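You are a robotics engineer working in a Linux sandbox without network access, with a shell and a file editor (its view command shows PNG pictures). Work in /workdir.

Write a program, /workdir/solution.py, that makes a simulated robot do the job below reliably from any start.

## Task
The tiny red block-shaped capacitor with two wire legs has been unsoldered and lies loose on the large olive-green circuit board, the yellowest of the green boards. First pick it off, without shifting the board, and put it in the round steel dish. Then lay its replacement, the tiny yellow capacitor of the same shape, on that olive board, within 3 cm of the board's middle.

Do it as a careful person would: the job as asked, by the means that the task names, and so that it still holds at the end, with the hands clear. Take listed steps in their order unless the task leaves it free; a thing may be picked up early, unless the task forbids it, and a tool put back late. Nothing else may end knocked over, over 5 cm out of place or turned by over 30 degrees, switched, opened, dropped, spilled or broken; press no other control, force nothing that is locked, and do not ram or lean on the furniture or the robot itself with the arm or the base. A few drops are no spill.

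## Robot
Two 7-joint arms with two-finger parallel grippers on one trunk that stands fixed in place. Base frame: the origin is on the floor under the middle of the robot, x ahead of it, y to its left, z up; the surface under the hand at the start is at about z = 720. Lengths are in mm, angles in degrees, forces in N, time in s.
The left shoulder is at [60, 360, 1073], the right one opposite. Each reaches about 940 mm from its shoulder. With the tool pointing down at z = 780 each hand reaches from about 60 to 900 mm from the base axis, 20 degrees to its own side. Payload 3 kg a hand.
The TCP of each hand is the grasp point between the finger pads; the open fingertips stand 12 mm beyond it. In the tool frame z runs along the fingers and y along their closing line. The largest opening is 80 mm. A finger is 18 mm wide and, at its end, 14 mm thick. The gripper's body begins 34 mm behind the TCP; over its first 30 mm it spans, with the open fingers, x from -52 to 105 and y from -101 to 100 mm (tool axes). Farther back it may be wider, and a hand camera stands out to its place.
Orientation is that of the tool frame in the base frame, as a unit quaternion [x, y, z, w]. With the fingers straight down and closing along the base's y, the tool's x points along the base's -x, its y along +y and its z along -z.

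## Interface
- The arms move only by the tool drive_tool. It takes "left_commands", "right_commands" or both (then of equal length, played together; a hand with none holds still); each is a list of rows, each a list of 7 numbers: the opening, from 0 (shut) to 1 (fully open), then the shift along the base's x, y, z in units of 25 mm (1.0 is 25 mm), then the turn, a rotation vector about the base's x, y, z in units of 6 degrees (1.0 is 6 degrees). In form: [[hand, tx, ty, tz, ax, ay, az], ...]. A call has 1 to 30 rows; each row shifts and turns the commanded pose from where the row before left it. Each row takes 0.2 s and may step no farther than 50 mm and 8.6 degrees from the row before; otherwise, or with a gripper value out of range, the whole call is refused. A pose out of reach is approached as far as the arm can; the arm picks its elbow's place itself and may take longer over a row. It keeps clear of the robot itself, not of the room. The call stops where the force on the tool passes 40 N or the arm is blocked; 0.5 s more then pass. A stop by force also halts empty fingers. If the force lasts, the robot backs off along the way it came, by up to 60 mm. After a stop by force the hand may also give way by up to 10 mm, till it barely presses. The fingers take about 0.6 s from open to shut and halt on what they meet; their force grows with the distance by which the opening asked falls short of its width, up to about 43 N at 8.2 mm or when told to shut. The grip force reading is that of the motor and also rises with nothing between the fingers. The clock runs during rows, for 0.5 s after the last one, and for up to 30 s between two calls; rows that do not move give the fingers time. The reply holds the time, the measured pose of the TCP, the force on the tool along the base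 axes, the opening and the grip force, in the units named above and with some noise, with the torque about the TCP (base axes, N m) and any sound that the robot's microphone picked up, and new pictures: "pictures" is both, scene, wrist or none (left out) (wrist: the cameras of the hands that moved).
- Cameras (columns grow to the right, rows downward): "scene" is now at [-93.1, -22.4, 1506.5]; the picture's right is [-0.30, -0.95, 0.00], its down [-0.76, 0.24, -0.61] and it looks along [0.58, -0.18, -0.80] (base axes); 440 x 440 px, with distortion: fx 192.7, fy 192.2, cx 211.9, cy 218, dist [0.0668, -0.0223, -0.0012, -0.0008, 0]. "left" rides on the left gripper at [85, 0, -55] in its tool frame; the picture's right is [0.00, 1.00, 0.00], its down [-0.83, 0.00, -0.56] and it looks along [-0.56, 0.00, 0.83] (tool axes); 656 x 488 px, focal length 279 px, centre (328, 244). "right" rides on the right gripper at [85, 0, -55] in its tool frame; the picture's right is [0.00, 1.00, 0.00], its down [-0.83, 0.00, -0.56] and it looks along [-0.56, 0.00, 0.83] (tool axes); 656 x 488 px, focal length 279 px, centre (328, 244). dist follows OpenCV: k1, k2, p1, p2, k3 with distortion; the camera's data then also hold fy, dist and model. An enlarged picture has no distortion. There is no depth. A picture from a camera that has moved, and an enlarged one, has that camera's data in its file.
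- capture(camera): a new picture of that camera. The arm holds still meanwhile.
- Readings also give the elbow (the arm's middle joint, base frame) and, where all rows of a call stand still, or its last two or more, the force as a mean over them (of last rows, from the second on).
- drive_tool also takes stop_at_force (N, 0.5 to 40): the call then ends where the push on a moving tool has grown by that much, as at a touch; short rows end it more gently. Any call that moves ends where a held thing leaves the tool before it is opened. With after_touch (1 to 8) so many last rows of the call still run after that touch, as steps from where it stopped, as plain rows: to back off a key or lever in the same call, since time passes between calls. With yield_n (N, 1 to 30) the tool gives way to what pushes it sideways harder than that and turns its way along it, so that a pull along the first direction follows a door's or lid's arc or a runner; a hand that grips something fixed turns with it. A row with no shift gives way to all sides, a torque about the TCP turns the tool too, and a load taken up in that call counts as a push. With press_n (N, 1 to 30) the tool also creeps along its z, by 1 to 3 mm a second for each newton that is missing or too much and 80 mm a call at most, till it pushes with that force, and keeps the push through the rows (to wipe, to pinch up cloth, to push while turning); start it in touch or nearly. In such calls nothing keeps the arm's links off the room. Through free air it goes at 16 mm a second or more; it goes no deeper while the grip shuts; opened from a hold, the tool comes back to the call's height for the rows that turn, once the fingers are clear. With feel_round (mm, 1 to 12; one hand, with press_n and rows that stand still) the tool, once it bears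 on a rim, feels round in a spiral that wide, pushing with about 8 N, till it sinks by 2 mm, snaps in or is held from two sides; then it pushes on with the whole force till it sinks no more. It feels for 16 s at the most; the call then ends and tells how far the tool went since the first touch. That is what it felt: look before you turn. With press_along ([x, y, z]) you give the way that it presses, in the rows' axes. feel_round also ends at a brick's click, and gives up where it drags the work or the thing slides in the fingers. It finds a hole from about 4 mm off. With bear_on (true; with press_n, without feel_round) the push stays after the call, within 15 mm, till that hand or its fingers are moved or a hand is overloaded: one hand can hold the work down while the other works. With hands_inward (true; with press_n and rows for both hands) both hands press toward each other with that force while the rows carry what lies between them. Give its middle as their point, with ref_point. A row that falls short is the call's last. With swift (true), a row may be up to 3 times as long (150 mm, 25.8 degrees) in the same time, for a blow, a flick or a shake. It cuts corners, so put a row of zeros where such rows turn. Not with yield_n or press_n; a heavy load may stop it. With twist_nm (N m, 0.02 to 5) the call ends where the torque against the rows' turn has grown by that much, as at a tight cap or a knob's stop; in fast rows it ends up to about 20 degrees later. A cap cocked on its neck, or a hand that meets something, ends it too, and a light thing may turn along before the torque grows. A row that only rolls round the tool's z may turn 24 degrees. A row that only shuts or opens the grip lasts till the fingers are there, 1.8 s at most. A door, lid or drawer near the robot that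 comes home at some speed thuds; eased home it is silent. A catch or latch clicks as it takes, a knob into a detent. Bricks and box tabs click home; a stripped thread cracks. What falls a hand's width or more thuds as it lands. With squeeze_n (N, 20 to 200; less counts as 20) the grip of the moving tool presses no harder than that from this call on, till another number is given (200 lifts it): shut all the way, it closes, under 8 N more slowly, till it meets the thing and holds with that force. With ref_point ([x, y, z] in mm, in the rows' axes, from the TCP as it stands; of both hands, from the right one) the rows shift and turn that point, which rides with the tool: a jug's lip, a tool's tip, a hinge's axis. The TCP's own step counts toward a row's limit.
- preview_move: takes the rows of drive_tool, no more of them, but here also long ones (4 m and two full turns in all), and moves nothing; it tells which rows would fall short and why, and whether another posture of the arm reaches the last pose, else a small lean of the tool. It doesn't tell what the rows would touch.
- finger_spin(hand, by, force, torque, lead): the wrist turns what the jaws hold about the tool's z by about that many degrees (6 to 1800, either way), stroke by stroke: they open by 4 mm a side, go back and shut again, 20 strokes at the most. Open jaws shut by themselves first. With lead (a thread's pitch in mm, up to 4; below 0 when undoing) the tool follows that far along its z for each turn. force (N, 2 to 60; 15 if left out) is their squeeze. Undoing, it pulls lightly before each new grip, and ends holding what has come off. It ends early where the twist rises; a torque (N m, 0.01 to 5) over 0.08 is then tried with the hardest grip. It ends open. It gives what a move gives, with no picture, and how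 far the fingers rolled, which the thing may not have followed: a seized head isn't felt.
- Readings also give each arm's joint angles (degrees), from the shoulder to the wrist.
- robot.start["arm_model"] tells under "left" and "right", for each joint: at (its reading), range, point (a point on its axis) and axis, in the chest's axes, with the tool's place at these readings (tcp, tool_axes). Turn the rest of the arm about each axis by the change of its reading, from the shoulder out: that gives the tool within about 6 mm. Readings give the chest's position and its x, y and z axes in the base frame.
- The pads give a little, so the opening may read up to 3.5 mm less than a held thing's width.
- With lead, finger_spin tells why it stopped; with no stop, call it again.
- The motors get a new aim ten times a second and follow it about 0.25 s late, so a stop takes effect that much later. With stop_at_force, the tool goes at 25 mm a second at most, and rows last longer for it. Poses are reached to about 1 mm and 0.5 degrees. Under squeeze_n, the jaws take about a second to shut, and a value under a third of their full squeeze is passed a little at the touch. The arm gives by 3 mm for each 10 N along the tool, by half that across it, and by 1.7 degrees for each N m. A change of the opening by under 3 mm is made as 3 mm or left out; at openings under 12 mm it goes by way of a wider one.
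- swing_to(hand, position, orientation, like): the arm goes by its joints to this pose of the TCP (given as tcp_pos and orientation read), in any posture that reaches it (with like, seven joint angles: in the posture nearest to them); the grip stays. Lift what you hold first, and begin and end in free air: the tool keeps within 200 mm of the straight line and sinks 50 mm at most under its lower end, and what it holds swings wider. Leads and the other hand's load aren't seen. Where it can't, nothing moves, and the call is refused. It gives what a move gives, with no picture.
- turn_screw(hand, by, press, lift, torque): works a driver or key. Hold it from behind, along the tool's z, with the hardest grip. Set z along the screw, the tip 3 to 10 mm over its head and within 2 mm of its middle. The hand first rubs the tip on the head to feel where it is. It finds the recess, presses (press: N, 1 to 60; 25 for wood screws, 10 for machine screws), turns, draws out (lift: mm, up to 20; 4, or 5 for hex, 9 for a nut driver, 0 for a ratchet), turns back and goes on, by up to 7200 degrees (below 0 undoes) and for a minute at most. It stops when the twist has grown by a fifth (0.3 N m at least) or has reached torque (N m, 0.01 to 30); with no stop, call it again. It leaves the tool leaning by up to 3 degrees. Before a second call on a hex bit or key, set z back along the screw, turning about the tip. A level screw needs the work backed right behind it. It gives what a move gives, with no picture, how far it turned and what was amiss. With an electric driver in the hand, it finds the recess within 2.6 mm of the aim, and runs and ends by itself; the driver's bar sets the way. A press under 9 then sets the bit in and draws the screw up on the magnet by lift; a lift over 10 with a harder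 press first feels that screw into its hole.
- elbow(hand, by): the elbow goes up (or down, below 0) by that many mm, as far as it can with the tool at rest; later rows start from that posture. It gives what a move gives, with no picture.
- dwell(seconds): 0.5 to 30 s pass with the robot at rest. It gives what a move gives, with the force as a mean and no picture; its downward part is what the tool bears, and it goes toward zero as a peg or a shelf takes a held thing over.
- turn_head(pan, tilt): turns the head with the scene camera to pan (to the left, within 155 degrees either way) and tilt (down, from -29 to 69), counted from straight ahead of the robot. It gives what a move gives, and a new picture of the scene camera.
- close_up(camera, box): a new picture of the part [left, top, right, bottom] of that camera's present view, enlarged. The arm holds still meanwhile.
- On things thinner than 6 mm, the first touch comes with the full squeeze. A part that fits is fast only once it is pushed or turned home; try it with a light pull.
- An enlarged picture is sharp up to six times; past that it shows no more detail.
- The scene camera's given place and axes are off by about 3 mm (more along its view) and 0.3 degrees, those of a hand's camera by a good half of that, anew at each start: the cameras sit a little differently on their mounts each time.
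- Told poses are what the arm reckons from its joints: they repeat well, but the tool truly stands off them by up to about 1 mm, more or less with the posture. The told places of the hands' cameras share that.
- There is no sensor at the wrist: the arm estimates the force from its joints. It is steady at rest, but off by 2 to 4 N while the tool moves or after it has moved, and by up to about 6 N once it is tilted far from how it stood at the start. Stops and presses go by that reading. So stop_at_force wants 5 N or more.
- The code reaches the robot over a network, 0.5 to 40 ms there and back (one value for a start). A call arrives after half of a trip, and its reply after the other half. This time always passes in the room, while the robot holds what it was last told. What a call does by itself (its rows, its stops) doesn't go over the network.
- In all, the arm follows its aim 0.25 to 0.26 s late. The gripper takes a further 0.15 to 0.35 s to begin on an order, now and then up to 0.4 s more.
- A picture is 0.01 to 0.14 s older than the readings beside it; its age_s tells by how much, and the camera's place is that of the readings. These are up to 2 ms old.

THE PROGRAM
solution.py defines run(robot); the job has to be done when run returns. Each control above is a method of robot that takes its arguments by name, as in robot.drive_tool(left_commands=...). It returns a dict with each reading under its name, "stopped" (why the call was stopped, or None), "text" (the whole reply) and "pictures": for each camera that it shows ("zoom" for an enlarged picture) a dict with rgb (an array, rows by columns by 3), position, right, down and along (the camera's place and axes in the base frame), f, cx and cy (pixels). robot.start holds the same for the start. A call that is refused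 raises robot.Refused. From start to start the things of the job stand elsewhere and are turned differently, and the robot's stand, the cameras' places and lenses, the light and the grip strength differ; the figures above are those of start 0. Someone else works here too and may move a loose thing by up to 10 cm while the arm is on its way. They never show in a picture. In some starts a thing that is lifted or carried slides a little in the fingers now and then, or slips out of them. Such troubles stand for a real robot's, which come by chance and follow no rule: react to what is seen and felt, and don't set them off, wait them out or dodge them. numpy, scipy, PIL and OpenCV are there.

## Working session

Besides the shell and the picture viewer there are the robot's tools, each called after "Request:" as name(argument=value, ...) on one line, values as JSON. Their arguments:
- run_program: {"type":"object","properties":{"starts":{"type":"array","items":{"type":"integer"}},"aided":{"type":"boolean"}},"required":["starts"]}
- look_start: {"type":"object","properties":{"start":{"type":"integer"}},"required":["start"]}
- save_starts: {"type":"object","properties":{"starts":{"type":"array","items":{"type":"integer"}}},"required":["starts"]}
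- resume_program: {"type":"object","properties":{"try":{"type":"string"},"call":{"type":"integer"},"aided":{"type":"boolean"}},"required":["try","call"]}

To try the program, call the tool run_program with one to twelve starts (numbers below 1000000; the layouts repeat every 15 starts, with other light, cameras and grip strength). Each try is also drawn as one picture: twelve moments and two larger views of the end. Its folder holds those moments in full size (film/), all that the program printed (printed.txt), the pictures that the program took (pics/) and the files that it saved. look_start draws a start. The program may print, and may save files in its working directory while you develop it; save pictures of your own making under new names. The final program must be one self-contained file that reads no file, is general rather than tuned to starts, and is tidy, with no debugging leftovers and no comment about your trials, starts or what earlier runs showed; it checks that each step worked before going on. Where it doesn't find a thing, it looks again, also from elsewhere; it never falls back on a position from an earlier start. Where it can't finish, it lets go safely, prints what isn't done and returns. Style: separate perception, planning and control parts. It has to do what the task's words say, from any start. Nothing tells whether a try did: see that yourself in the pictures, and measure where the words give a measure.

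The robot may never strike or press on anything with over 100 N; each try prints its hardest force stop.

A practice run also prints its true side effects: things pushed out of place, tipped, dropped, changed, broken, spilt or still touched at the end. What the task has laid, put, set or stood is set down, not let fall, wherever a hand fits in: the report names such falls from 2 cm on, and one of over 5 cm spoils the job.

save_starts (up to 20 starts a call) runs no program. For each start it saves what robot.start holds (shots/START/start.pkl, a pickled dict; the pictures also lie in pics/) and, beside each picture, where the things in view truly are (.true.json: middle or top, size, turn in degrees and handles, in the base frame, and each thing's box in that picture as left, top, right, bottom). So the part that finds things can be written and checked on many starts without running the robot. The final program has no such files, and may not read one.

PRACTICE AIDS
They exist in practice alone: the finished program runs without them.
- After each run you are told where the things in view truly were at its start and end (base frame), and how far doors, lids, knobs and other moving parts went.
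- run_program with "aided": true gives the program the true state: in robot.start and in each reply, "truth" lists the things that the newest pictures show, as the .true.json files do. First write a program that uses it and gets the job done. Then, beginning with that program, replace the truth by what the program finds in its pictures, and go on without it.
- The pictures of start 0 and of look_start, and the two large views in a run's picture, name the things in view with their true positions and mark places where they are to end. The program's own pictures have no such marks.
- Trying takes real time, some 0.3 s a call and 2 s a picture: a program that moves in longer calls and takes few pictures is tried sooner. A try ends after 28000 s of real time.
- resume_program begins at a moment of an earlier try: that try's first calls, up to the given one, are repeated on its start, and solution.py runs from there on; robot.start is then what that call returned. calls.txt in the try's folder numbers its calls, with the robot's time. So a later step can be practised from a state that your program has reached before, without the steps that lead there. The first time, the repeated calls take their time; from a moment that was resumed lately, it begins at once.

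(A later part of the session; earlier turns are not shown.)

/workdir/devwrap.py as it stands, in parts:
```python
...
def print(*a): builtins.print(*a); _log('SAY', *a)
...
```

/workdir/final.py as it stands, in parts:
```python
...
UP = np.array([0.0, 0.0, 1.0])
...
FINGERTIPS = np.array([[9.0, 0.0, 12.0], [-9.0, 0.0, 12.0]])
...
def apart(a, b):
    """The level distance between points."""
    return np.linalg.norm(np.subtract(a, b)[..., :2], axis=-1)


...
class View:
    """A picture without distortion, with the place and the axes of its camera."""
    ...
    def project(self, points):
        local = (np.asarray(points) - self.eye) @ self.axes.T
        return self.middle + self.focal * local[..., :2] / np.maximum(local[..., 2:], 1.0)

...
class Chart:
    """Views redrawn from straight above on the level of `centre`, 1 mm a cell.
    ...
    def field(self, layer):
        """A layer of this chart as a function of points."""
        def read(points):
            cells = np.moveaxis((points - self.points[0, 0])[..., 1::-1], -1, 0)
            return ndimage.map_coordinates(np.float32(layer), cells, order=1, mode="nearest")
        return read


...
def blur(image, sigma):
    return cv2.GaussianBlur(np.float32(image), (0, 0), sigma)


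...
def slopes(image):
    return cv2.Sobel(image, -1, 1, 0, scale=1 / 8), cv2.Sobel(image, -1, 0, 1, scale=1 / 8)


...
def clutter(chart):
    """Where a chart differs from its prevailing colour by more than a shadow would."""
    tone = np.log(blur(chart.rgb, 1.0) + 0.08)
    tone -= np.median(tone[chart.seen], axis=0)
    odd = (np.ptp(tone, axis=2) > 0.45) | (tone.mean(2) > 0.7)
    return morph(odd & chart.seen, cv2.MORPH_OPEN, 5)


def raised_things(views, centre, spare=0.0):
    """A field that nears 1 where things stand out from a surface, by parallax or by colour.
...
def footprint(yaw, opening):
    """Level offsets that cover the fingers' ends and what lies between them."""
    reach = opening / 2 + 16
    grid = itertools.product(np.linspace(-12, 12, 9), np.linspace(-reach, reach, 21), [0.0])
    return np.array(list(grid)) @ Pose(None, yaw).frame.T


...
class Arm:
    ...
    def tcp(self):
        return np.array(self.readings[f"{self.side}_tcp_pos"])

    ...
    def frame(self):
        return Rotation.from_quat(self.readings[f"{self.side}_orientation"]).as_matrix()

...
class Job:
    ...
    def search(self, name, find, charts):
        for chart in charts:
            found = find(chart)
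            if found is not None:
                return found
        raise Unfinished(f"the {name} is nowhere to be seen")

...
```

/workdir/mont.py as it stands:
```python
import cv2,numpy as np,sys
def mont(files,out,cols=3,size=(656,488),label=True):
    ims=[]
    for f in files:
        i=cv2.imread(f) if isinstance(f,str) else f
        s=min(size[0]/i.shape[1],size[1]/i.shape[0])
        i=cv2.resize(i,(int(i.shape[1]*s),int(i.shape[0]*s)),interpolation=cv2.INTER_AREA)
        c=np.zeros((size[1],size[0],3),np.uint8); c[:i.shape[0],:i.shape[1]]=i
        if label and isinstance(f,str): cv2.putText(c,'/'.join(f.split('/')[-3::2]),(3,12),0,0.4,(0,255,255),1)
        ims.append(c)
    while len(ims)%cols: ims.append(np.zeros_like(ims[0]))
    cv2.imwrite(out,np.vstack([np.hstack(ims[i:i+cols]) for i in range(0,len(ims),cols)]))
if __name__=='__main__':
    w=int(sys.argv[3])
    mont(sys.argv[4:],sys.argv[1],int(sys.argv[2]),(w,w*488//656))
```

```bash
cd /workdir && cat devwrap.py rep.py show.py ed.py; ls runs/008_start16; cat runs/008_start16/log.txt | cut -c1-220
```

```text
# ---- development wrapper
import pickle, time, traceback, builtins
np.set_printoptions(precision=1, suppress=True, linewidth=200)
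_LOG = open('log.txt', 'w'); _PICS = []; _T = {}; _ST = {}
def _log(*a): builtins.print(_ST.get('time'), *a, file=_LOG, flush=True)
def print(*a): builtins.print(*a); _log('SAY', *a)
class _Proxy:
    def __init__(s, r): s._r = r; s.start = r.start; s.Refused = r.Refused; _ST.update(r.start)
    def __getattr__(s, name):
        def call(**kw):
            r = getattr(s._r, name)(**kw)
            _ST.update({k: v for k, v in r.items()}); _ST.pop('pictures', 0); _ST.pop('truth', 0)
            t = r.get('truth') or []
            for x in (t['things'] if isinstance(t, dict) else t): _T[x['name']] = x
            for k, p in (r.get('pictures') or {}).items():
                _PICS.append(dict(p, tag=(kw.get('camera', 'scene'), name), st=dict(_ST), T=dict(_T)))
            if name == 'drive_tool':
                extra = [l[:110] for l in r['text'].split('\n') if not l.startswith(('left_', 'right_', 'chest', 'head', 'time', 'left joints', 'right joints'))]
                if extra: _log('  !!', extra)
            return r
        return call
def _wrap(owner, name, show):
    f = owner[name] if isinstance(owner, dict) else getattr(owner, name)
    def g(*a, **k):
        t = time.process_time(); r = f(*a, **k); _log(name, show(r, *a, **k), '[#%d %.1fs]' % (len(_PICS) - 1, time.process_time() - t)); return r
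    owner.__setitem__(name, g) if isinstance(owner, dict) else setattr(owner, name, g)
def _p(p): return None if p is None else '%s %.0f %.0f' % (p.point, p.yaw, p.lean)
def _fit(r, planes, colour, near):
    if r is None: return '%s None near %s res %.2f margin %.2f' % (colour, near, *INFO)
    t = [x for n, x in _T.items() if colour + ' film' in n]; e = ''
    if t: y = np.radians(t[0]['yaw']); e = ' ERR %s' % (r.centre - t[0]['centre'] - 4 * np.array([np.cos(y), np.sin(y), 0]))
    return '%s %s yaw %.0f tilt %.0f foot %.1f %s margin %.2f res %.2f' % (colour, r.centre, heading(r.axes[0]), np.degrees(np.arccos(r.axes[2, 2])), r.foot[2], r.size, INFO[1], INFO[0]) + e
_G = globals()
_wrap(Arm, 'glide', lambda r, s, goals, pace, **k: '%s %s via %s err %s w %s F %s j %s d %.0f' % (s.side, _p(goals[-1]), [g.point[:2].round().tolist() for g in goals[:-1]], s.tcp - goals[-1].point, s.width, s.readings[s.side + '_contact_force'], np.round(s.readings[s.side + '_joint angles']).astype(int), stretch(s.side, goals[-1])))
_wrap(Arm, 'set_opening', lambda r, s, o: '%.0f -> %s' % (o, s.width))
_wrap(Arm, 'lower_to', lambda r, s, g: '%.1f' % r)
_wrap(Arm, 'grip', lambda r, s, *a: s.load.centre)
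_wrap(Arm, 'check_load', lambda r, s, *a: s.load.centre)
_wrap(Site, 'holds', lambda r, s, *a: r)
_wrap(_G, 'fit_part', _fit)
for _n in ('camera_shift', 'find_board', 'find_dish', 'find_surface'): _wrap(_G, _n, lambda r, *a, **k: r)
_wrap(_G, 'find_spots', lambda r, *a, **k: [x[:2].round().tolist() for x in r])
for _n in ('plan_grip', 'plan_release'): _wrap(_G, _n, lambda r, arm, *a: '%s %.0f %s' % (arm.side, r[0], _p(r[1])))
_wrap(_G, 'plan_route', lambda r, *a: '')
_run = run
def run(robot):
    try: _run(_Proxy(robot))
    finally: pickle.dump(_PICS, open('pics.pkl', 'wb'))
import sys,glob,re
for d in sorted(glob.glob('runs/%s_start*'%sys.argv[1]),key=lambda d:int(d.split('start')[1])):
    L=open(d+'/log.txt').read().split('\n'); out=[]
    for i,l in enumerate(L):
        w=l.split()
        if len(w)<2: continue
        if w[1]=='fit_part': out.append('None' if 'None' in l else 'f%s/%s'%(re.search(r'foot (\S+)',l)[1][1:],re.search(r'res (\S+)',l)[1][1:]))
        if w[1]=='lower_to':
            g=[x for x in L[i-3:i] if 'glide' in x][-1]; out.append('L%s(F%s)'%(w[2],re.search(r'F \[(.*?)\]',g)[1].split()[-1]))
        if w[1]=='set_opening' and w[2]=='0': out.append('w'+w[4])
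        if w[1] in('grip','check_load'): out.append('z'+re.search(r'\[(.*?)\]',l)[1].split()[-1])
        if w[1]=='!!': out.append('!!'+l.split('): ')[-1][:22])
        if w[1]=='SAY' and 'Done' not in l: out.append('SAY')
    print(d.split('start')[1],' '.join(out))
import sys,pickle,cv2,glob; from mont import mont
ims=[]
for a in sys.argv[1:]:
    d,ix=a.split(':'); P=pickle.load(open('runs/%s_start%s/pics.pkl'%tuple(d.split('_')),'rb'))
    for i in ix.split(','):
        im=P[int(i)]['rgb'][...,::-1].copy(); cv2.putText(im,d+':'+i,(3,16),0,.6,(0,255,255)); ims.append(im)
mont(ims,'my/a.png',min(4,len(ims)),(440,328))
def edit(*pairs,f='/workdir/final.py'):
    s=open(f).read()
    for a,b in pairs:
        if isinstance(a,tuple):
            i=s.index(a[0]); j=s.index(a[1],i); s=s[:i]+b+s[j:]
        else:
            assert s.count(a)==1,(s.count(a),a); s=s.replace(a,b)
    open(f,'w').write(s)
calls.txt
film
film.png
log.txt
pics
pics.pkl
printed.txt
solution.py
0.9 set_opening 80 -> 80.0 [#-1 0.0s]
1.9 glide left [ 491.7  172.2 1019.4] 0 0 via [] err [ 0.  -0.1 -0.1] w 80.0 F [0.1, 0.2, 0.0] j [ 17 -10   6 138   1  52  22] d 412 [#-1 0.0s]
1.9 camera_shift [-1.8 -1.1  0.9] [#0 0.3s]
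4.2 glide left [ 455.9  366.1 1019.7] 0 0 via [] err [-0.6 -0.1 -0.2] w 80.0 F [-0.3, -0.7, -1.8] j [  6 -23  -7 150  -4  52   2] d 344 [#0 0.0s]
4.2 camera_shift [-1.9 -0.9  0.8] [#1 0.3s]
6.4 glide left [ 420.  560. 1020.] 0 0 via [] err [ 0.  -0.2  0.3] w 80.0 F [-0.1, -0.2, 0.0] j [ -5 -22 -24 148 -11  53 -21] d 359 [#1 0.0s]
6.4 camera_shift [-2.1 -1.   1. ] [#2 0.4s]
7.8 set_opening 80 -> 80.0 [#2 0.0s]
8.7 glide right [ 588.  -351.2 1050.5] -0 -0 via [] err [0. 0. 0.] w 80.0 F [-0.2, -0.2, -1.2] j [  2  -2  -1 124   0  58   1] d 477 [#2 0.0s]
8.7 camera_shift [-2.  4.  1.] [#3 0.4s]
10.9 glide right [ 504.  -455.6 1035.2] -0 -0 via [] err [ 0.1 -0.1  0.7] w 80.0 F [-0.2, -1.5, 0.3] j [ -4 -14  -8 139  -2  54 -10] d 403 [#3 0.0s]
10.9 camera_shift [-2.3  4.3  0.9] [#4 0.4s]
12.8 glide right [ 420. -560. 1020.] 0 0 via [] err [-0.4 -0.1 -0.5] w 80.0 F [0.2, -1.1, -0.4] j [-12 -21 -17 148  -7  52 -23] d 359 [#4 0.0s]
12.8 camera_shift [-1.9  4.1  1.1] [#5 0.4s]
14.4 find_dish [ 394. -340.  762.] [#10 0.2s]
14.4 find_board [829.5 -16.7 740. ] [#10 1.2s]
24.0 glide left [801.6  29.6 900.5] -191 14 via [] err [-0.5  1.7 -0.6] w 80.0 F [-0.3, 0.3, 0.0] j [  18   54   11   66  -15   48 -159] d 678 [#10 0.0s]
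25.4 glide left [786.2 -48.9 900.5] -191 14 via [] err [-0.1 -0.5  0.2] w 80.0 F [-0.8, -0.5, -0.2] j [  25   61   10   52  -16   55 -154] d 700 [#11 0.0s]
25.4 find_surface [829.5 -16.7 755.2] [#12 0.3s]
25.4 find_board [802.5  -8.8 755.2] [#12 0.2s]
27.5 glide left [803.9  35.2 909.1] -206 7 via [] err [-0.3  0.   0.2] w 80.0 F [-1.2, -0.9, -1.1] j [  15   59   16   54  -15   61 -178] d 700 [#12 0.0s]
27.5 find_spots [[762.0, -8.0], [773.0, 121.0], [882.0, -80.0], [645.0, -48.0]] [#13 0.0s]
33.7 glide left [743.9 -43.7 910.2] -28 0 via [] err [-0.1  0.4 -1.6] w 80.0 F [1.1, -1.4, 1.8] j [35 60 -9 48  9 72  0] d 708 [#13 0.0s]
33.7 find_spots [[762.0, -8.0], [749.0, 108.0], [876.0, -79.0]] [#14 0.0s]
35.2 glide left [781.   27.2 910.2] -28 0 via [] err [0.5 0.7 0.8] w 80.0 F [-1.5, 0.1, -0.3] j [29 60 -9 48  9 72 -6] d 708 [#15 0.0s]
35.2 fit_part red [762.8  -8.7 758.8] yaw -0 tilt 3 foot 754.4 (20.0, 14.0, 8.0) margin 0.36 res 0.06 ERR [-0.2  0.3 -0.2] [#17 0.5s]
35.2 find_dish None [#17 0.0s]
35.2 holds False [#17 0.1s]
35.2 plan_grip left 12 [762.8  -8.7 767.9] -90 0 [#17 0.1s]
35.2 plan_grip right 7 [762.8  -8.7 767.9] 90 0 [#17 0.1s]
38.6 glide left [717.8  -8.4 830. ] -90 0 via [] err [-0.5  0.  -0.5] w 32.0 F [0.2, 0.5, -0.2] j [ 28  54   2  71  -2  55 -60] d 667 [#17 0.0s]
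39.5 glide left [717.8  -8.4 827.9] -90 0 via [] err [0.3 0.3 0.2] w 32.0 F [-0.8, 0.0, 0.1] j [ 28  54   2  71  -2  54 -60] d 667 [#17 0.0s]
40.8 glide left [762.8  -8.7 812.9] -90 0 via [] err [-0.2 -0.2 -0.7] w 32.0 F [1.2, -0.6, -0.4] j [ 27  68   2  48  -2  64 -62] d 708 [#19 0.0s]
40.8 fit_part red [762.7  -9.1 758.3] yaw 179 tilt 2 foot 754.2 (20.0, 14.0, 8.0) margin 0.35 res 0.08 ERR [-0.3 -0.1 -0.7] [#21 0.2s]
42.1 glide left [762.7  -9.1 812.2] -91 0 via [] err [0.1 0.1 0.5] w 32.0 F [0.7, -0.4, 0.1] j [ 27  68   2  48  -2  64 -63] d 708 [#21 0.0s]
47.4 glide left [762.7  -9.1 768.1] -91 0 via [] err [-0.3 -0.3  1.1] w 32.0 F [0.5, -0.5, 0.7] j [ 27  74   2  43  -2  63 -63] d 713 [#21 0.0s]
47.4 lower_to 1.2 [#21 0.0s]
49.1 set_opening 0 -> 19.2 [#21 0.0s]
49.1 grip [ 0.3  0.3 10.5] [#21 0.0s]
50.3 glide left [762.4  -9.4 784.9] -92 0 via [] err [ 0.2  0.2 -0.1] w 19.2 F [0.4, 0.5, -0.9] j [ 27  72   2  45  -2  63 -63] d 710 [#21 0.0s]
50.3 plan_route  [#21 0.1s]
55.5 glide left [ 385.1 -352.4  784.9] -124 0 via [[610.0, -94.0], [457.0, -179.0]] err [ 0.5 -0.3  0.1] w 19.2 F [-0.1, -0.1, -0.2] j [ 61  68   9  53 -10  60 -56] d 700 [#21 0.0s]
55.5 find_dish [ 388. -333.  762.] [#22 0.0s]
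56.4 check_load [ 0.3  0.3 11.3] [#23 0.1s]
56.4 plan_release left 49 [ 377.1 -347.   752. ] -125 0 [#23 0.1s]
57.5 glide left [ 377.1 -347.   785.1] -125 0 via [] err [-0.4  0.3 -0.4] w 19.2 F [1.8, 0.8, 0.5] j [ 60  65   9  59 -10  57 -55] d 692 [#23 0.0s]
61.6 glide left [ 377.1 -347.   752. ] -125 0 via [] err [0.1 0.7 0.5] w 19.2 F [0.2, 0.2, -1.2] j [ 61  68   9  57 -10  54 -55] d 696 [#23 0.0s]
61.6 lower_to 0.9 [#23 0.0s]
62.9 set_opening 27 -> 27.2 [#23 0.0s]
65.0 glide left [ 377.2 -346.3  830. ] -125 -0 via [] err [-0.4 -0.5 -0.1] w 27.2 F [0.1, -0.1, -0.1] j [ 60  60  10  61 -10  60 -55] d 687 [#23 0.0s]
67.5 glide left [ 340.7 -362.7  889. ] -66 0 via [] err [0.3 0.4 0.6] w 27.2 F [0.6, 0.4, 0.0] j [68 54  2 61 -2 64  3] d 688 [#23 0.0s]
67.5 find_spots [[377.0, -346.0], [573.0, -304.0]] [#24 0.0s]
68.7 glide left [ 340.4 -362.1  889. ] -66 0 via [] err [ 0.7 -0.3 -0.5] w 27.2 F [0.4, 1.8, 0.6] j [68 55  2 61 -2 64  3] d 687 [#24 0.0s]
68.7 find_spots [[377.0, -346.0]] [#25 0.0s]
70.1 glide left [ 413.4 -329.4  889. ] -66 0 via [] err [-0.1  0.2  0.4] w 27.2 F [1.9, 0.8, -1.7] j [62 54  1 61 -2 64 -2] d 687 [#26 0.0s]
70.1 fit_part red [ 377.1 -346.5  737.9] yaw 145 tilt 0 foot 733.9 (20.0, 14.0, 8.0) margin 0.21 res 0.05 ERR [ 0.4 -0.2 -0.1] [#28 0.3s]
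70.1 find_dish [ 388.1 -331.5  762. ] [#28 0.0s]
70.1 holds True [#28 0.1s]
76.6 glide left [ 420.  560. 1020.] 0 0 via [] err [ 0.4  0.5 -0.9] w 27.2 F [-0.6, 0.9, 0.0] j [ 15 -27 -43 147 -22  55 -12] d 359 [#28 0.0s]
77.6 find_spots [[399.0, 172.0], [749.0, -427.0], [615.0, -290.0], [598.0, -281.0], [820.0, 98.0], [806.0, -327.0]] [#33 0.1s]
82.3 glide left [379.  136.6 875. ] -29 0 via [] err [-0.5 -1.   0.3] w 27.2 F [0.2, -1.3, -0.3] j [ 49  -4 -14 158  -2  26   8] d 302 [#33 0.0s]
82.3 find_spots [[391.0, 179.0]] [#34 0.0s]
83.8 glide left [418.  206.4 875. ] -29 0 via [] err [0.2 0.7 0. ] w 27.2 F [0.5, -0.6, -1.2] j [ 42  -4 -20 158  -3  25  -4] d 302 [#35 0.0s]
83.8 fit_part yellow [390.9 179.1 724. ] yaw 132 tilt 0 foot 720.0 (20.0, 14.0, 8.0) margin 0.81 res 0.07 ERR [-0.1 -0.2  0. ] [#37 0.3s]
83.8 find_board None [#37 0.0s]
83.8 holds False [#37 0.1s]
83.8 plan_grip left 101 [390.9 179.1 733.5] -48 0 [#37 0.1s]
83.8 plan_grip right 102 [390.9 179.1 733.5] 132 0 [#37 0.1s]
85.8 glide left [424.2 209.4 830. ] -48 0 via [] err [ 0.4  0.3 -0.3] w 27.2 F [-0.4, -0.6, -0.1] j [ 42   6 -18 157   7  17 -30] d 308 [#37 0.0s]
87.0 glide left [424.2 209.4 793.5] -48 0 via [] err [ 0.2 -0.4 -0.1] w 27.2 F [0.0, -0.4, -0.5] j [ 43  14 -16 155  18  12 -38] d 315 [#37 0.0s]
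88.2 glide left [390.9 179.1 778.5] -48 0 via [] err [-0.3 -0.3  0.2] w 27.2 F [0.2, 0.6, -0.1] j [ 44  16 -10 158  22   8 -36] d 302 [#39 0.0s]
88.2 fit_part yellow [390.9 178.7 723.3] yaw 132 tilt 1 foot 719.2 (20.0, 14.0, 8.0) margin 0.80 res 0.06 ERR [-0.1 -0.6 -0.7] [#41 0.2s]
89.4 glide left [390.9 178.7 778.7] -48 0 via [] err [-0.4 -0.   0.2] w 27.2 F [1.5, -0.7, -0.3] j [ 46  16 -12 158  21   8 -34] d 302 [#41 0.0s]
94.8 glide left [390.9 178.7 733.2] -48 0 via [] err [-0.4 -0.3 -0.2] w 27.2 F [1.7, -0.9, 1.1] j [ 36  25  -1 154  26   1 -38] d 318 [#41 0.0s]
94.8 lower_to 0.6 [#41 0.0s]
96.0   !! ['stops so far: 1, the hardest at 40 N', 'stopped in row 2 (left hand): the force on the tool passed its limit at 40 N (the readings are from after the ']
96.0 set_opening 0 -> 16.0 [#41 0.0s]
96.0 grip [-0.6  0.7 10.9] [#41 0.0s]
97.6   !! ['stops so far: 1, the hardest at 40 N']
97.6 glide left [390.  178.8 786.8] -48 -0 via [] err [ 0.5 -0.1 -0.7] w 16.0 F [0.7, -0.1, 0.8] j [ 45  14 -12 158  19   9 -33] d 299 [#41 0.0s]
97.6 plan_route  [#41 0.1s]
102.7   !! ['stops so far: 1, the hardest at 40 N']
102.7 glide left [800.4  -7.7 786.8] -191 15 via [[535.0, 135.0], [672.0, 73.0]] err [-0.4 -0.9 -0.1] w 16.0 F [-0.4, 1.0, 0.4] j [  22   70   10   54  -18   43 -156] d 698 [#41 0.0s]
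102.7 find_board [803.2  -9.8 755.2] [#42 0.2s]
103.7   !! ['stops so far: 1, the hardest at 40 N']
103.7 check_load [-0.6  0.7 10.9] [#43 0.1s]
103.7 plan_release left 51 [801.5  -8.2 774.3] -206 15 [#43 0.1s]
105.1   !! ['stops so far: 1, the hardest at 40 N']
105.1 glide left [798.5  -6.8 786.6] -206 15 via [] err [-0.2 -0.  -0.2] w 16.0 F [-0.4, -1.1, -0.7] j [  18   69   15   57  -19   41 -172] d 695 [#43 0.0s]
107.3   !! ['stops so far: 1, the hardest at 40 N']
107.3 glide left [801.5  -8.2 774.3] -206 15 via [] err [ 0.4 -0.1  0.1] w 16.0 F [-0.4, -0.6, -1.2] j [  18   72   15   53  -19   42 -173] d 700 [#43 0.0s]
107.3 lower_to 0.4 [#43 0.0s]
108.6   !! ['stops so far: 1, the hardest at 40 N']
108.6 set_opening 24 -> 24.0 [#43 0.0s]
110.3   !! ['stops so far: 1, the hardest at 40 N']
110.3 glide left [801.9  -8.2 830. ] -206 15 via [] err [ 0.  -0.1  0.4] w 24.0 F [-1.2, 0.7, -0.6] j [  17   65   16   58  -19   44 -172] d 692 [#43 0.0s]
111.7   !! ['stops so far: 1, the hardest at 40 N']
111.7 glide left [803.3  35.8 909.1] -206 7 via [] err [0.2 0.3 0.4] w 24.0 F [-0.4, 0.8, 0.1] j [  14   59   18   53  -17   62 -177] d 699 [#43 0.0s]
111.7 find_spots [[805.0, -9.0], [799.0, 102.0]] [#44 0.0s]
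112.9   !! ['stops so far: 1, the hardest at 40 N']
112.9 glide left [806.2  34.5 909.1] -206 7 via [] err [-0.3 -0.5 -0.7] w 24.0 F [-0.9, -0.1, -1.5] j [  15   60   18   51  -17   63 -177] d 702 [#44 0.0s]
112.9 find_spots [[805.0, -9.0], [800.0, 102.0]] [#45 0.0s]
114.3   !! ['stops so far: 1, the hardest at 40 N']
114.3 glide left [770.6 -37.2 909.1] -206 7 via [] err [ 0.4  0.  -0.1] w 24.0 F [-0.3, -1.5, -1.3] j [  20   61   18   51  -18   63 -171] d 702 [#46 0.0s]
114.3 fit_part yellow [804.4  -9.5 759.2] yaw 149 tilt 2 foot 755.0 (20.0, 14.0, 8.0) margin 0.56 res 0.08 ERR [-0.6 -0.9  0.2] [#48 0.2s]
114.3 find_board [802.4  -8.9 755.2] [#48 0.1s]
114.3 holds True [#48 0.2s]
114.3 SAY Done: the red capacitor lies in the dish, the yellow one on the board's middle.
121.3   !! ['stops so far: 1, the hardest at 40 N']
122.1   !! ['stops so far: 1, the hardest at 40 N']
122.1 glide left [ 420.  560. 1020.] 0 0 via [] err [-0.3  0.1  0.2] w 24.0 F [1.2, -0.9, -1.1] j [-14 -20 -15 148  -7  53 -24] d 359 [#48 0.0s]
```

```bash
cd /workdir && python show.py 008_16:34,35,36,38,39,40,41,42,43,45,46,48 && grep -n "9[4-7]\." runs/008_start16/calls.txt | cut -c1-400
```

```text
79:79 94.8 s drive_tool
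80:80 96.0 s drive_tool
81:81 97.6 s drive_tool
```

View /workdir/my/a.png

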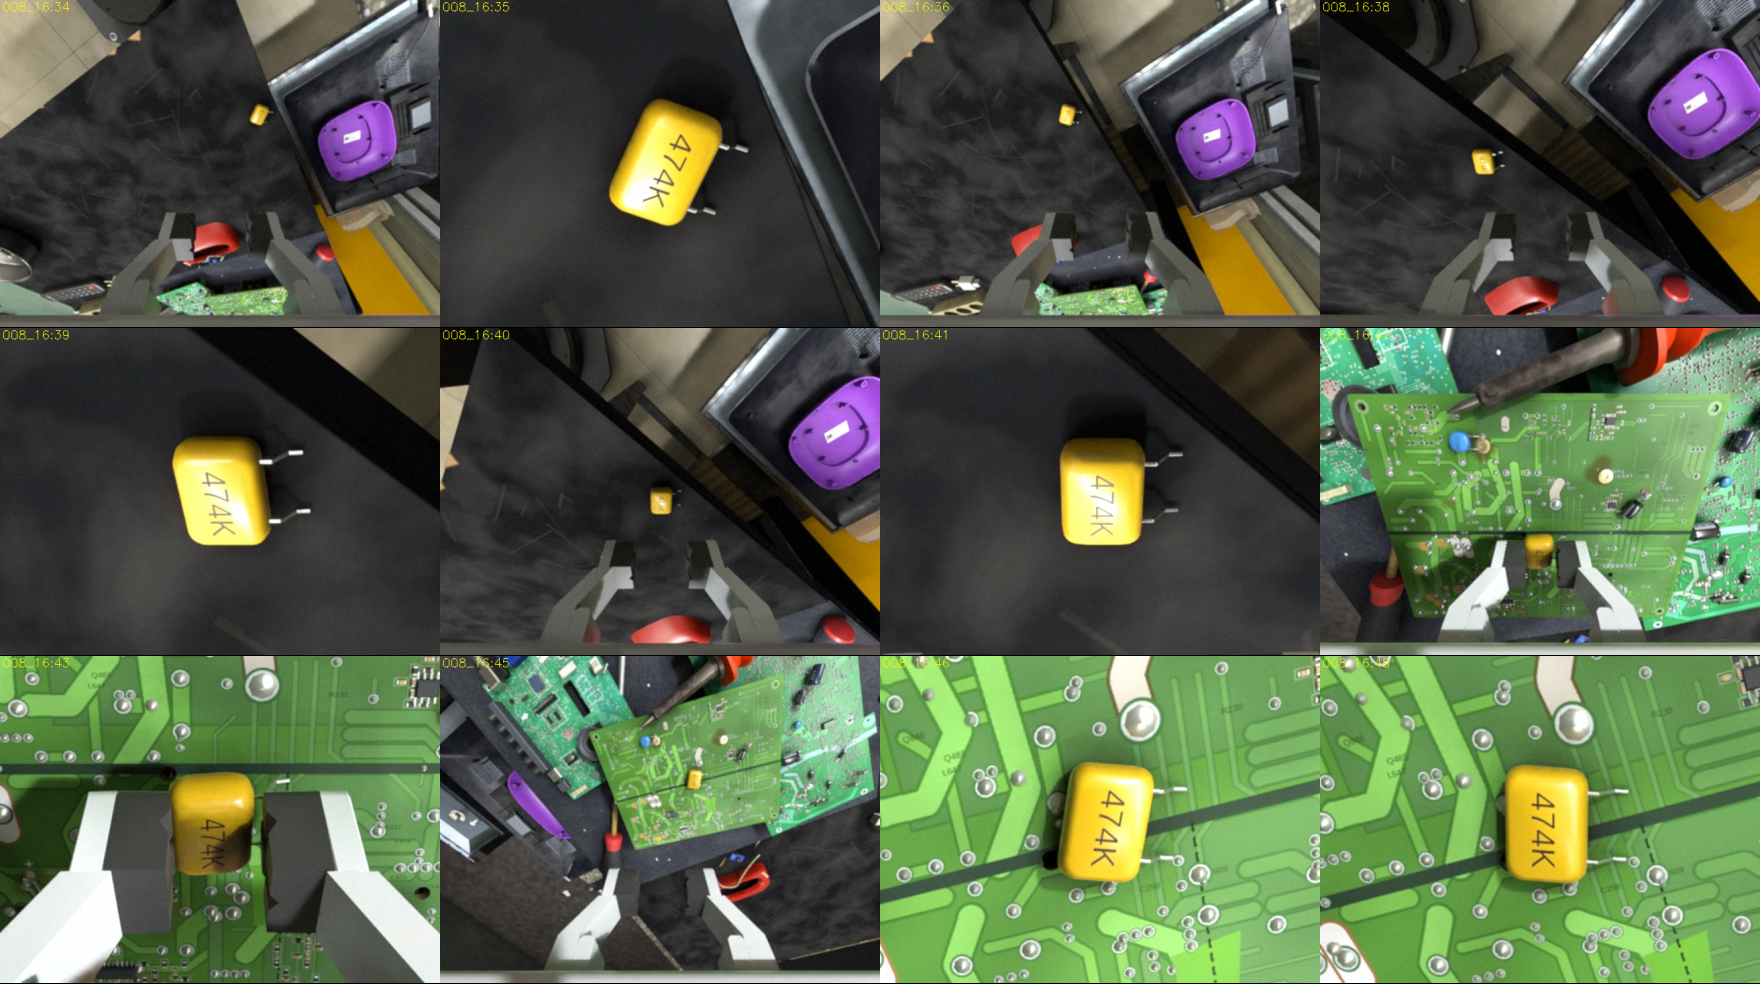

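```bash
cd /workdir && cat off.py; cat > t20.py <<'E'
import pickle,sys,re,glob,numpy as np,cv2
from final import *
from mont import mont
ims=[]
for d in sorted(glob.glob('runs/00[78]_start*')):
    try: P=pickle.load(open(d+'/pics.pkl','rb'))
    except Exception as e: continue
    L=open(d+'/log.txt').read().split('\n')
    sh=[np.array(re.search(r'\[(.*?)\]',l)[1].split(),float) for l in L if ' camera_shift' in l]
    sh={'left':np.median(sh[:3],0),'right':np.median(sh[3:],0)}
    for i,l in enumerate(L):
        if ' plan_grip left' in l:
            f=[x for x in L[:i] if 'fit_part' in x][-1]
            n=int(re.search(r'#(\d+)',f)[1]); c=np.array(re.search(r'\[(.*?)\]',f)[1].split(),float); c[2]=float(re.search(r'foot (\S+)',f)[1]); yaw=float(re.search(r'yaw (\S+)',f)[1])
            vs=[]
            for k in (n-3,n-1):
                p=P[k]; s=p['tag'][0]; F=Rotation.from_quat(p['st'][s+'_orientation']).as_matrix()
                v=View(p,F@sh[s]); v.clear[1]=v.project(np.array(p['st'][s+'_tcp_pos'])+F@FINGERTIPS[0])[1]; vs.append(v)
            cr=raised_things(vs,c,17)
            e=400*cr(c+footprint(yaw-90,32)).mean(); a=400*cr(c+footprint(yaw,26)).mean()
            print(d,f.split()[2],'ends %.0f across %.0f'%(e,a))
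            if e>8:
                A,B=(Chart([v],c,60) for v in vs)
                im=np.hstack([A.rgb,B.rgb,np.dstack([cr(A.points)]*3)]); im=np.uint8(255*im[...,::-1].clip(0,1)); im=cv2.resize(im,None,fx=2,fy=2); cv2.putText(im,d[5:],(3,14),0,.5,(0,255,255)); ims.append(im)
mont(ims,'my/a.png',2,(726,242))
E
python t20.py
```

```text
import sys; sys.path.insert(0,'src')
from a_perception import *; from data import *; from mont import mont
import os
np.set_printoptions(precision=1)
SH=pickle.load(open('my/sh.pkl','rb')) if os.path.exists('my/sh.pkl') else {}
def each(pat='runs/00[56]*'):
    for n,P in runs(pat):
        if n not in SH:
            SH[n]={p['tag'][0]:camera_shift(View(p),np.array(p['st'][p['tag'][0]+'_tcp_pos']),Rotation.from_quat(p['st'][p['tag'][0]+'_orientation'])) for p in P[:2]}; pickle.dump(SH,open('my/sh.pkl','wb'))
        sh=SH[n]
        def V(p):
            h=p['tag'][0]
            if h not in sh: v=View(p)
            else:
                R=Rotation.from_quat(p['st'][h+'_orientation']); v=View(p,R.apply(sh[h])); v.clear[1]=min(v.clear[1],v.project(p['st'][h+'_tcp_pos']+R.apply([9,0,12]))[1])
            v.p=p; v.C=lambda k:np.array(next(t['centre'] for m,t in p['T'].items() if k in m)); return v
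        yield n,lambda t:[V(p) for p in P if p['tag'][1]==t]
runs/007_start0 red ends 0 across 0
runs/007_start0 red ends 0 across 0
runs/007_start0 red ends 0 across 2
runs/007_start0 red ends 0 across 1
runs/007_start0 red ends 0 across 1
runs/007_start0 red ends 0 across 2
runs/007_start0 red ends 0 across 0
runs/007_start0 red ends 1 across 1
runs/007_start0 red ends 0 across 2
runs/007_start6 red ends 0 across 0
runs/007_start6 yellow ends 16 across 6
runs/008_start0 red ends 0 across 2
runs/008_start0 yellow ends 67 across 108
runs/008_start16 red ends 0 across 1
runs/008_start16 yellow ends 107 across 75
runs/008_start17 red ends 1 across 2
runs/008_start17 yellow ends 29 across 8
runs/008_start18 red ends 0 across 3
runs/008_start18 yellow ends 57 across 72
runs/008_start19 red ends 0 across 6
runs/008_start19 yellow ends 17 across 76
runs/008_start20 red ends 0 across 2
runs/008_start20 yellow ends 13 across 14
runs/008_start21 red ends 0 across 0
runs/008_start21 yellow ends 21 across 7
runs/008_start22 red ends 0 across 1
runs/008_start22 yellow ends 20 across 2
```

View /workdir/my/a.png

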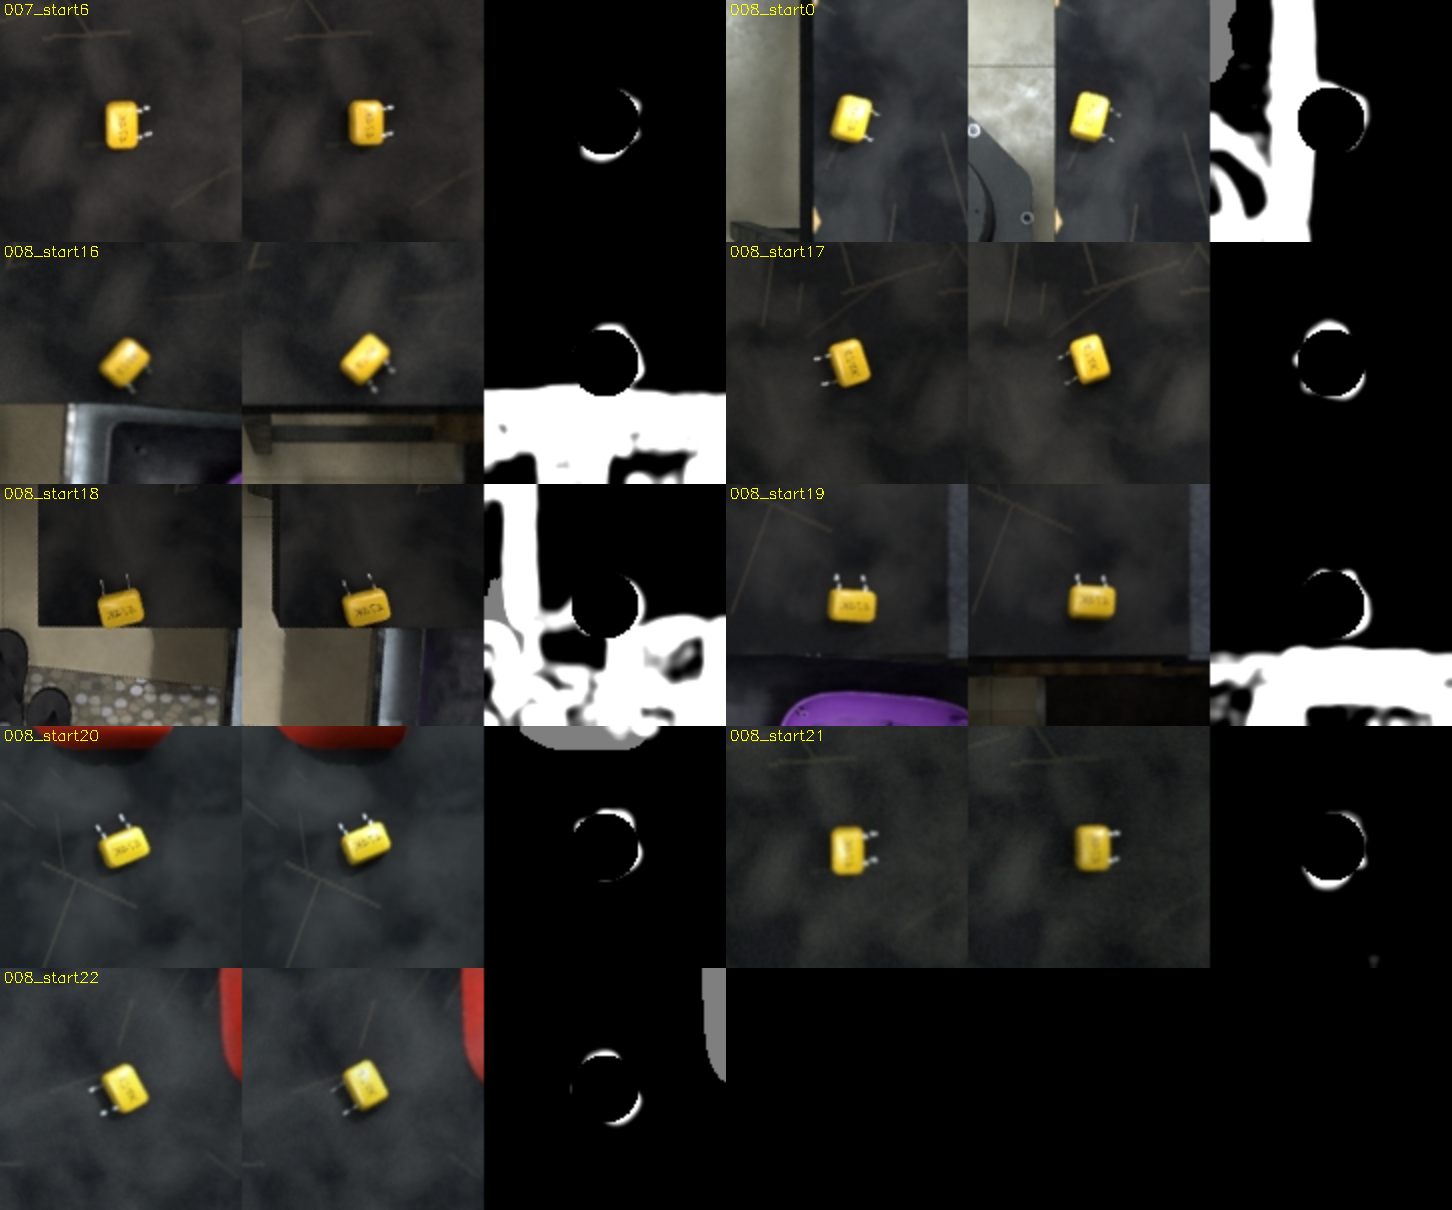

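```bash
cd /workdir && cat > lg.py <<'E'
import pickle,sys,re,glob,numpy as np,cv2
from final import *
from mont import mont
np.set_printoptions(precision=1,suppress=True)
def load(d):
    P=pickle.load(open(d+'/pics.pkl','rb'))
    L=open(d+'/log.txt').read().split('\n')
    sh=[np.array(re.search(r'\[(.*?)\]',l)[1].split(),float) for l in L if ' camera_shift' in l]
    sh={'left':np.median(sh[:3],0),'right':np.median(sh[3:],0)}
    def V(k):
        p=P[k]; s=p['tag'][0]
        if s not in sh: return View(p)
        F=Rotation.from_quat(p['st'][s+'_orientation']).as_matrix()
        v=View(p,F@sh[s])
        if p['tag'][1]=='capture': v.clear[1]=v.project(np.array(p['st'][s+'_tcp_pos'])+F@FINGERTIPS[0])[1]
        return v
    return P,L,V
def pairs(pat):
    for d in sorted(glob.glob(pat)):
        P,L,V=load(d)
        for i,l in enumerate(L):
            if ' holds ' in l:
                f=[x for x in L[:i] if 'fit_part' in x][-1]
                n=int(re.search(r'#(\d+)',f)[1]); c=np.array(re.search(r'\[(.*?)\]',f)[1].split(),float); c[2]=float(re.search(r'foot (\S+)',f)[1]); yaw=float(re.search(r'yaw (\S+)',f)[1])
                yield d[5:],f.split()[2],[V(n-3),V(n-1)],c,yaw
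E
cat > t21.py <<'E'
from lg import *
import time
def raised2(views, centre, spare=0.0):
    def likeness(height):
        charts = [Chart([view], centre + height * UP, 60) for view in views]
        a, b = (np.dstack(slopes(np.log(blur(c.rgb, 0.8) + 0.08))) for c in charts)
        shared, total = (blur(x.sum(2), 2.5) for x in (2 * a * b, a * a + b * b))
        return shared / (total + 0.01) * (charts[0].seen & charts[1].seen)
    best = np.max([likeness(h) for h in np.arange(4, 46, 2.0)], 0)
    parallax = (4 * (best - np.maximum(likeness(0), 0.35) - 0.1)).clip(0, 1)
    a, b = (Chart([view], centre, 60) for view in views)
    layer = np.maximum(parallax, 0.5 * (clutter(a) & clutter(b)))
    return a.field(layer * (apart(a.points, centre) >= spare))
ims=[]
for d,col,vs,c,yaw in pairs('runs/008*'):
    t=time.time(); c1=raised_things(vs,c,17); c2=raised2(vs,c,17); t=time.time()-t
    print(d,col,c,*['ends %.0f across %.0f'%(400*cr(c+footprint(yaw-90,32)).mean(),400*cr(c+footprint(yaw,26)).mean()) for cr in (c1,c2)],round(t,2))
    A,B=(Chart([v],c,60) for v in vs)
    im=np.hstack([A.rgb,np.dstack([c1(A.points)]*3),np.dstack([c2(A.points)]*3)]); im=np.uint8(255*im[...,::-1].clip(0,1)).copy(); ims.append(im)
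mont(ims,'my/a.png',4,(450,150))
E
python t21.py
```

```text
008_start0 red [761.7  41.7 756.5] ends 0 across 2 ends 0 across 0 0.24
008_start0 red [ 341.  -283.4  734.1] ends 1 across 40 ends 0 across 0 0.24
008_start0 yellow [281.2  78.5 720. ] ends 67 across 108 ends 7 across 2 0.25
008_start0 yellow [802.4  41.7 755.6] ends 2 across 1 ends 20 across 0 0.25
008_start16 red [762.8  -8.7 754.4] ends 0 across 1 ends 0 across 0 0.23
008_start16 red [ 377.1 -346.5  733.9] ends 4 across 67 ends 28 across 35 0.23
008_start16 yellow [390.9 179.1 720. ] ends 107 across 75 ends 13 across 18 0.24
008_start16 yellow [804.4  -9.5 755. ] ends 1 across 0 ends 0 across 0 0.24
008_start17 red [713.1  41.9 755.7] ends 1 across 2 ends 0 across 0 0.26
008_start17 red [340.2  21.7 734.6] ends 10 across 80 ends 3 across 14 0.23
008_start17 yellow [292.5 179.1 719.8] ends 29 across 8 ends 17 across 1 0.24
008_start17 yellow [741.9  46.5 756.2] ends 7 across 2 ends 0 across 0 0.25
008_start18 red [762.8 -10.3 757.4] ends 0 across 3 ends 0 across 1 0.21
008_start18 red [ 400.6 -155.2  735.2] ends 4 across 95 ends 1 across 36 0.18
008_start18 yellow [308.2 186.9 720.4] ends 57 across 72 ends 9 across 12 0.18
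008_start18 yellow [804.8 -10.9 755.6] ends 9 across 2 ends 0 across 0 0.18
008_start19 red [711.6  41.6 756.2] ends 0 across 6 ends 6 across 0 0.18
008_start19 red [ 359.9 -331.8  735. ] ends 2 across 70 ends 0 across 3 0.18
008_start19 yellow [548.  224.9 720. ] ends 17 across 76 ends 10 across 22 0.18
008_start19 yellow [755.4  33.8 756. ] ends 3 across 0 ends 3 across 0 0.18
008_start20 red [762.5  -8.6 755.9] ends 0 across 2 ends 0 across 0 0.18
008_start20 red [ 393.1 -301.7  736. ] ends 2 across 67 ends 0 across 7 0.18
008_start20 yellow [582.4 108.  720.9] ends 13 across 14 ends 4 across 4 0.18
008_start20 yellow [802.1 -10.  755.8] ends 3 across 7 ends 1 across 0 0.18
008_start21 red [812.9  -9.1 755.2] ends 0 across 0 ends 0 across 0 0.18
008_start21 red [ 426.  -408.1  734.4] ends 113 across 27 ends 13 across 0 0.19
008_start21 yellow [476.3 135.3 719.7] ends 21 across 7 ends 12 across 1 0.26
008_start21 yellow [850.7 -10.4 755.5] ends 2 across 0 ends 0 across 0 0.25
008_start22 red [762.8  92.1 755.8] ends 0 across 1 ends 5 across 0 0.25
008_start22 red [ 379.3 -237.3  734.2] ends 8 across 129 ends 4 across 3 0.24
008_start22 yellow [480.9 153.4 720.2] ends 20 across 2 ends 9 across 6 0.25
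008_start22 yellow [803.5  92.4 756.1] ends 1 across 0 ends 3 across 0 0.32
```

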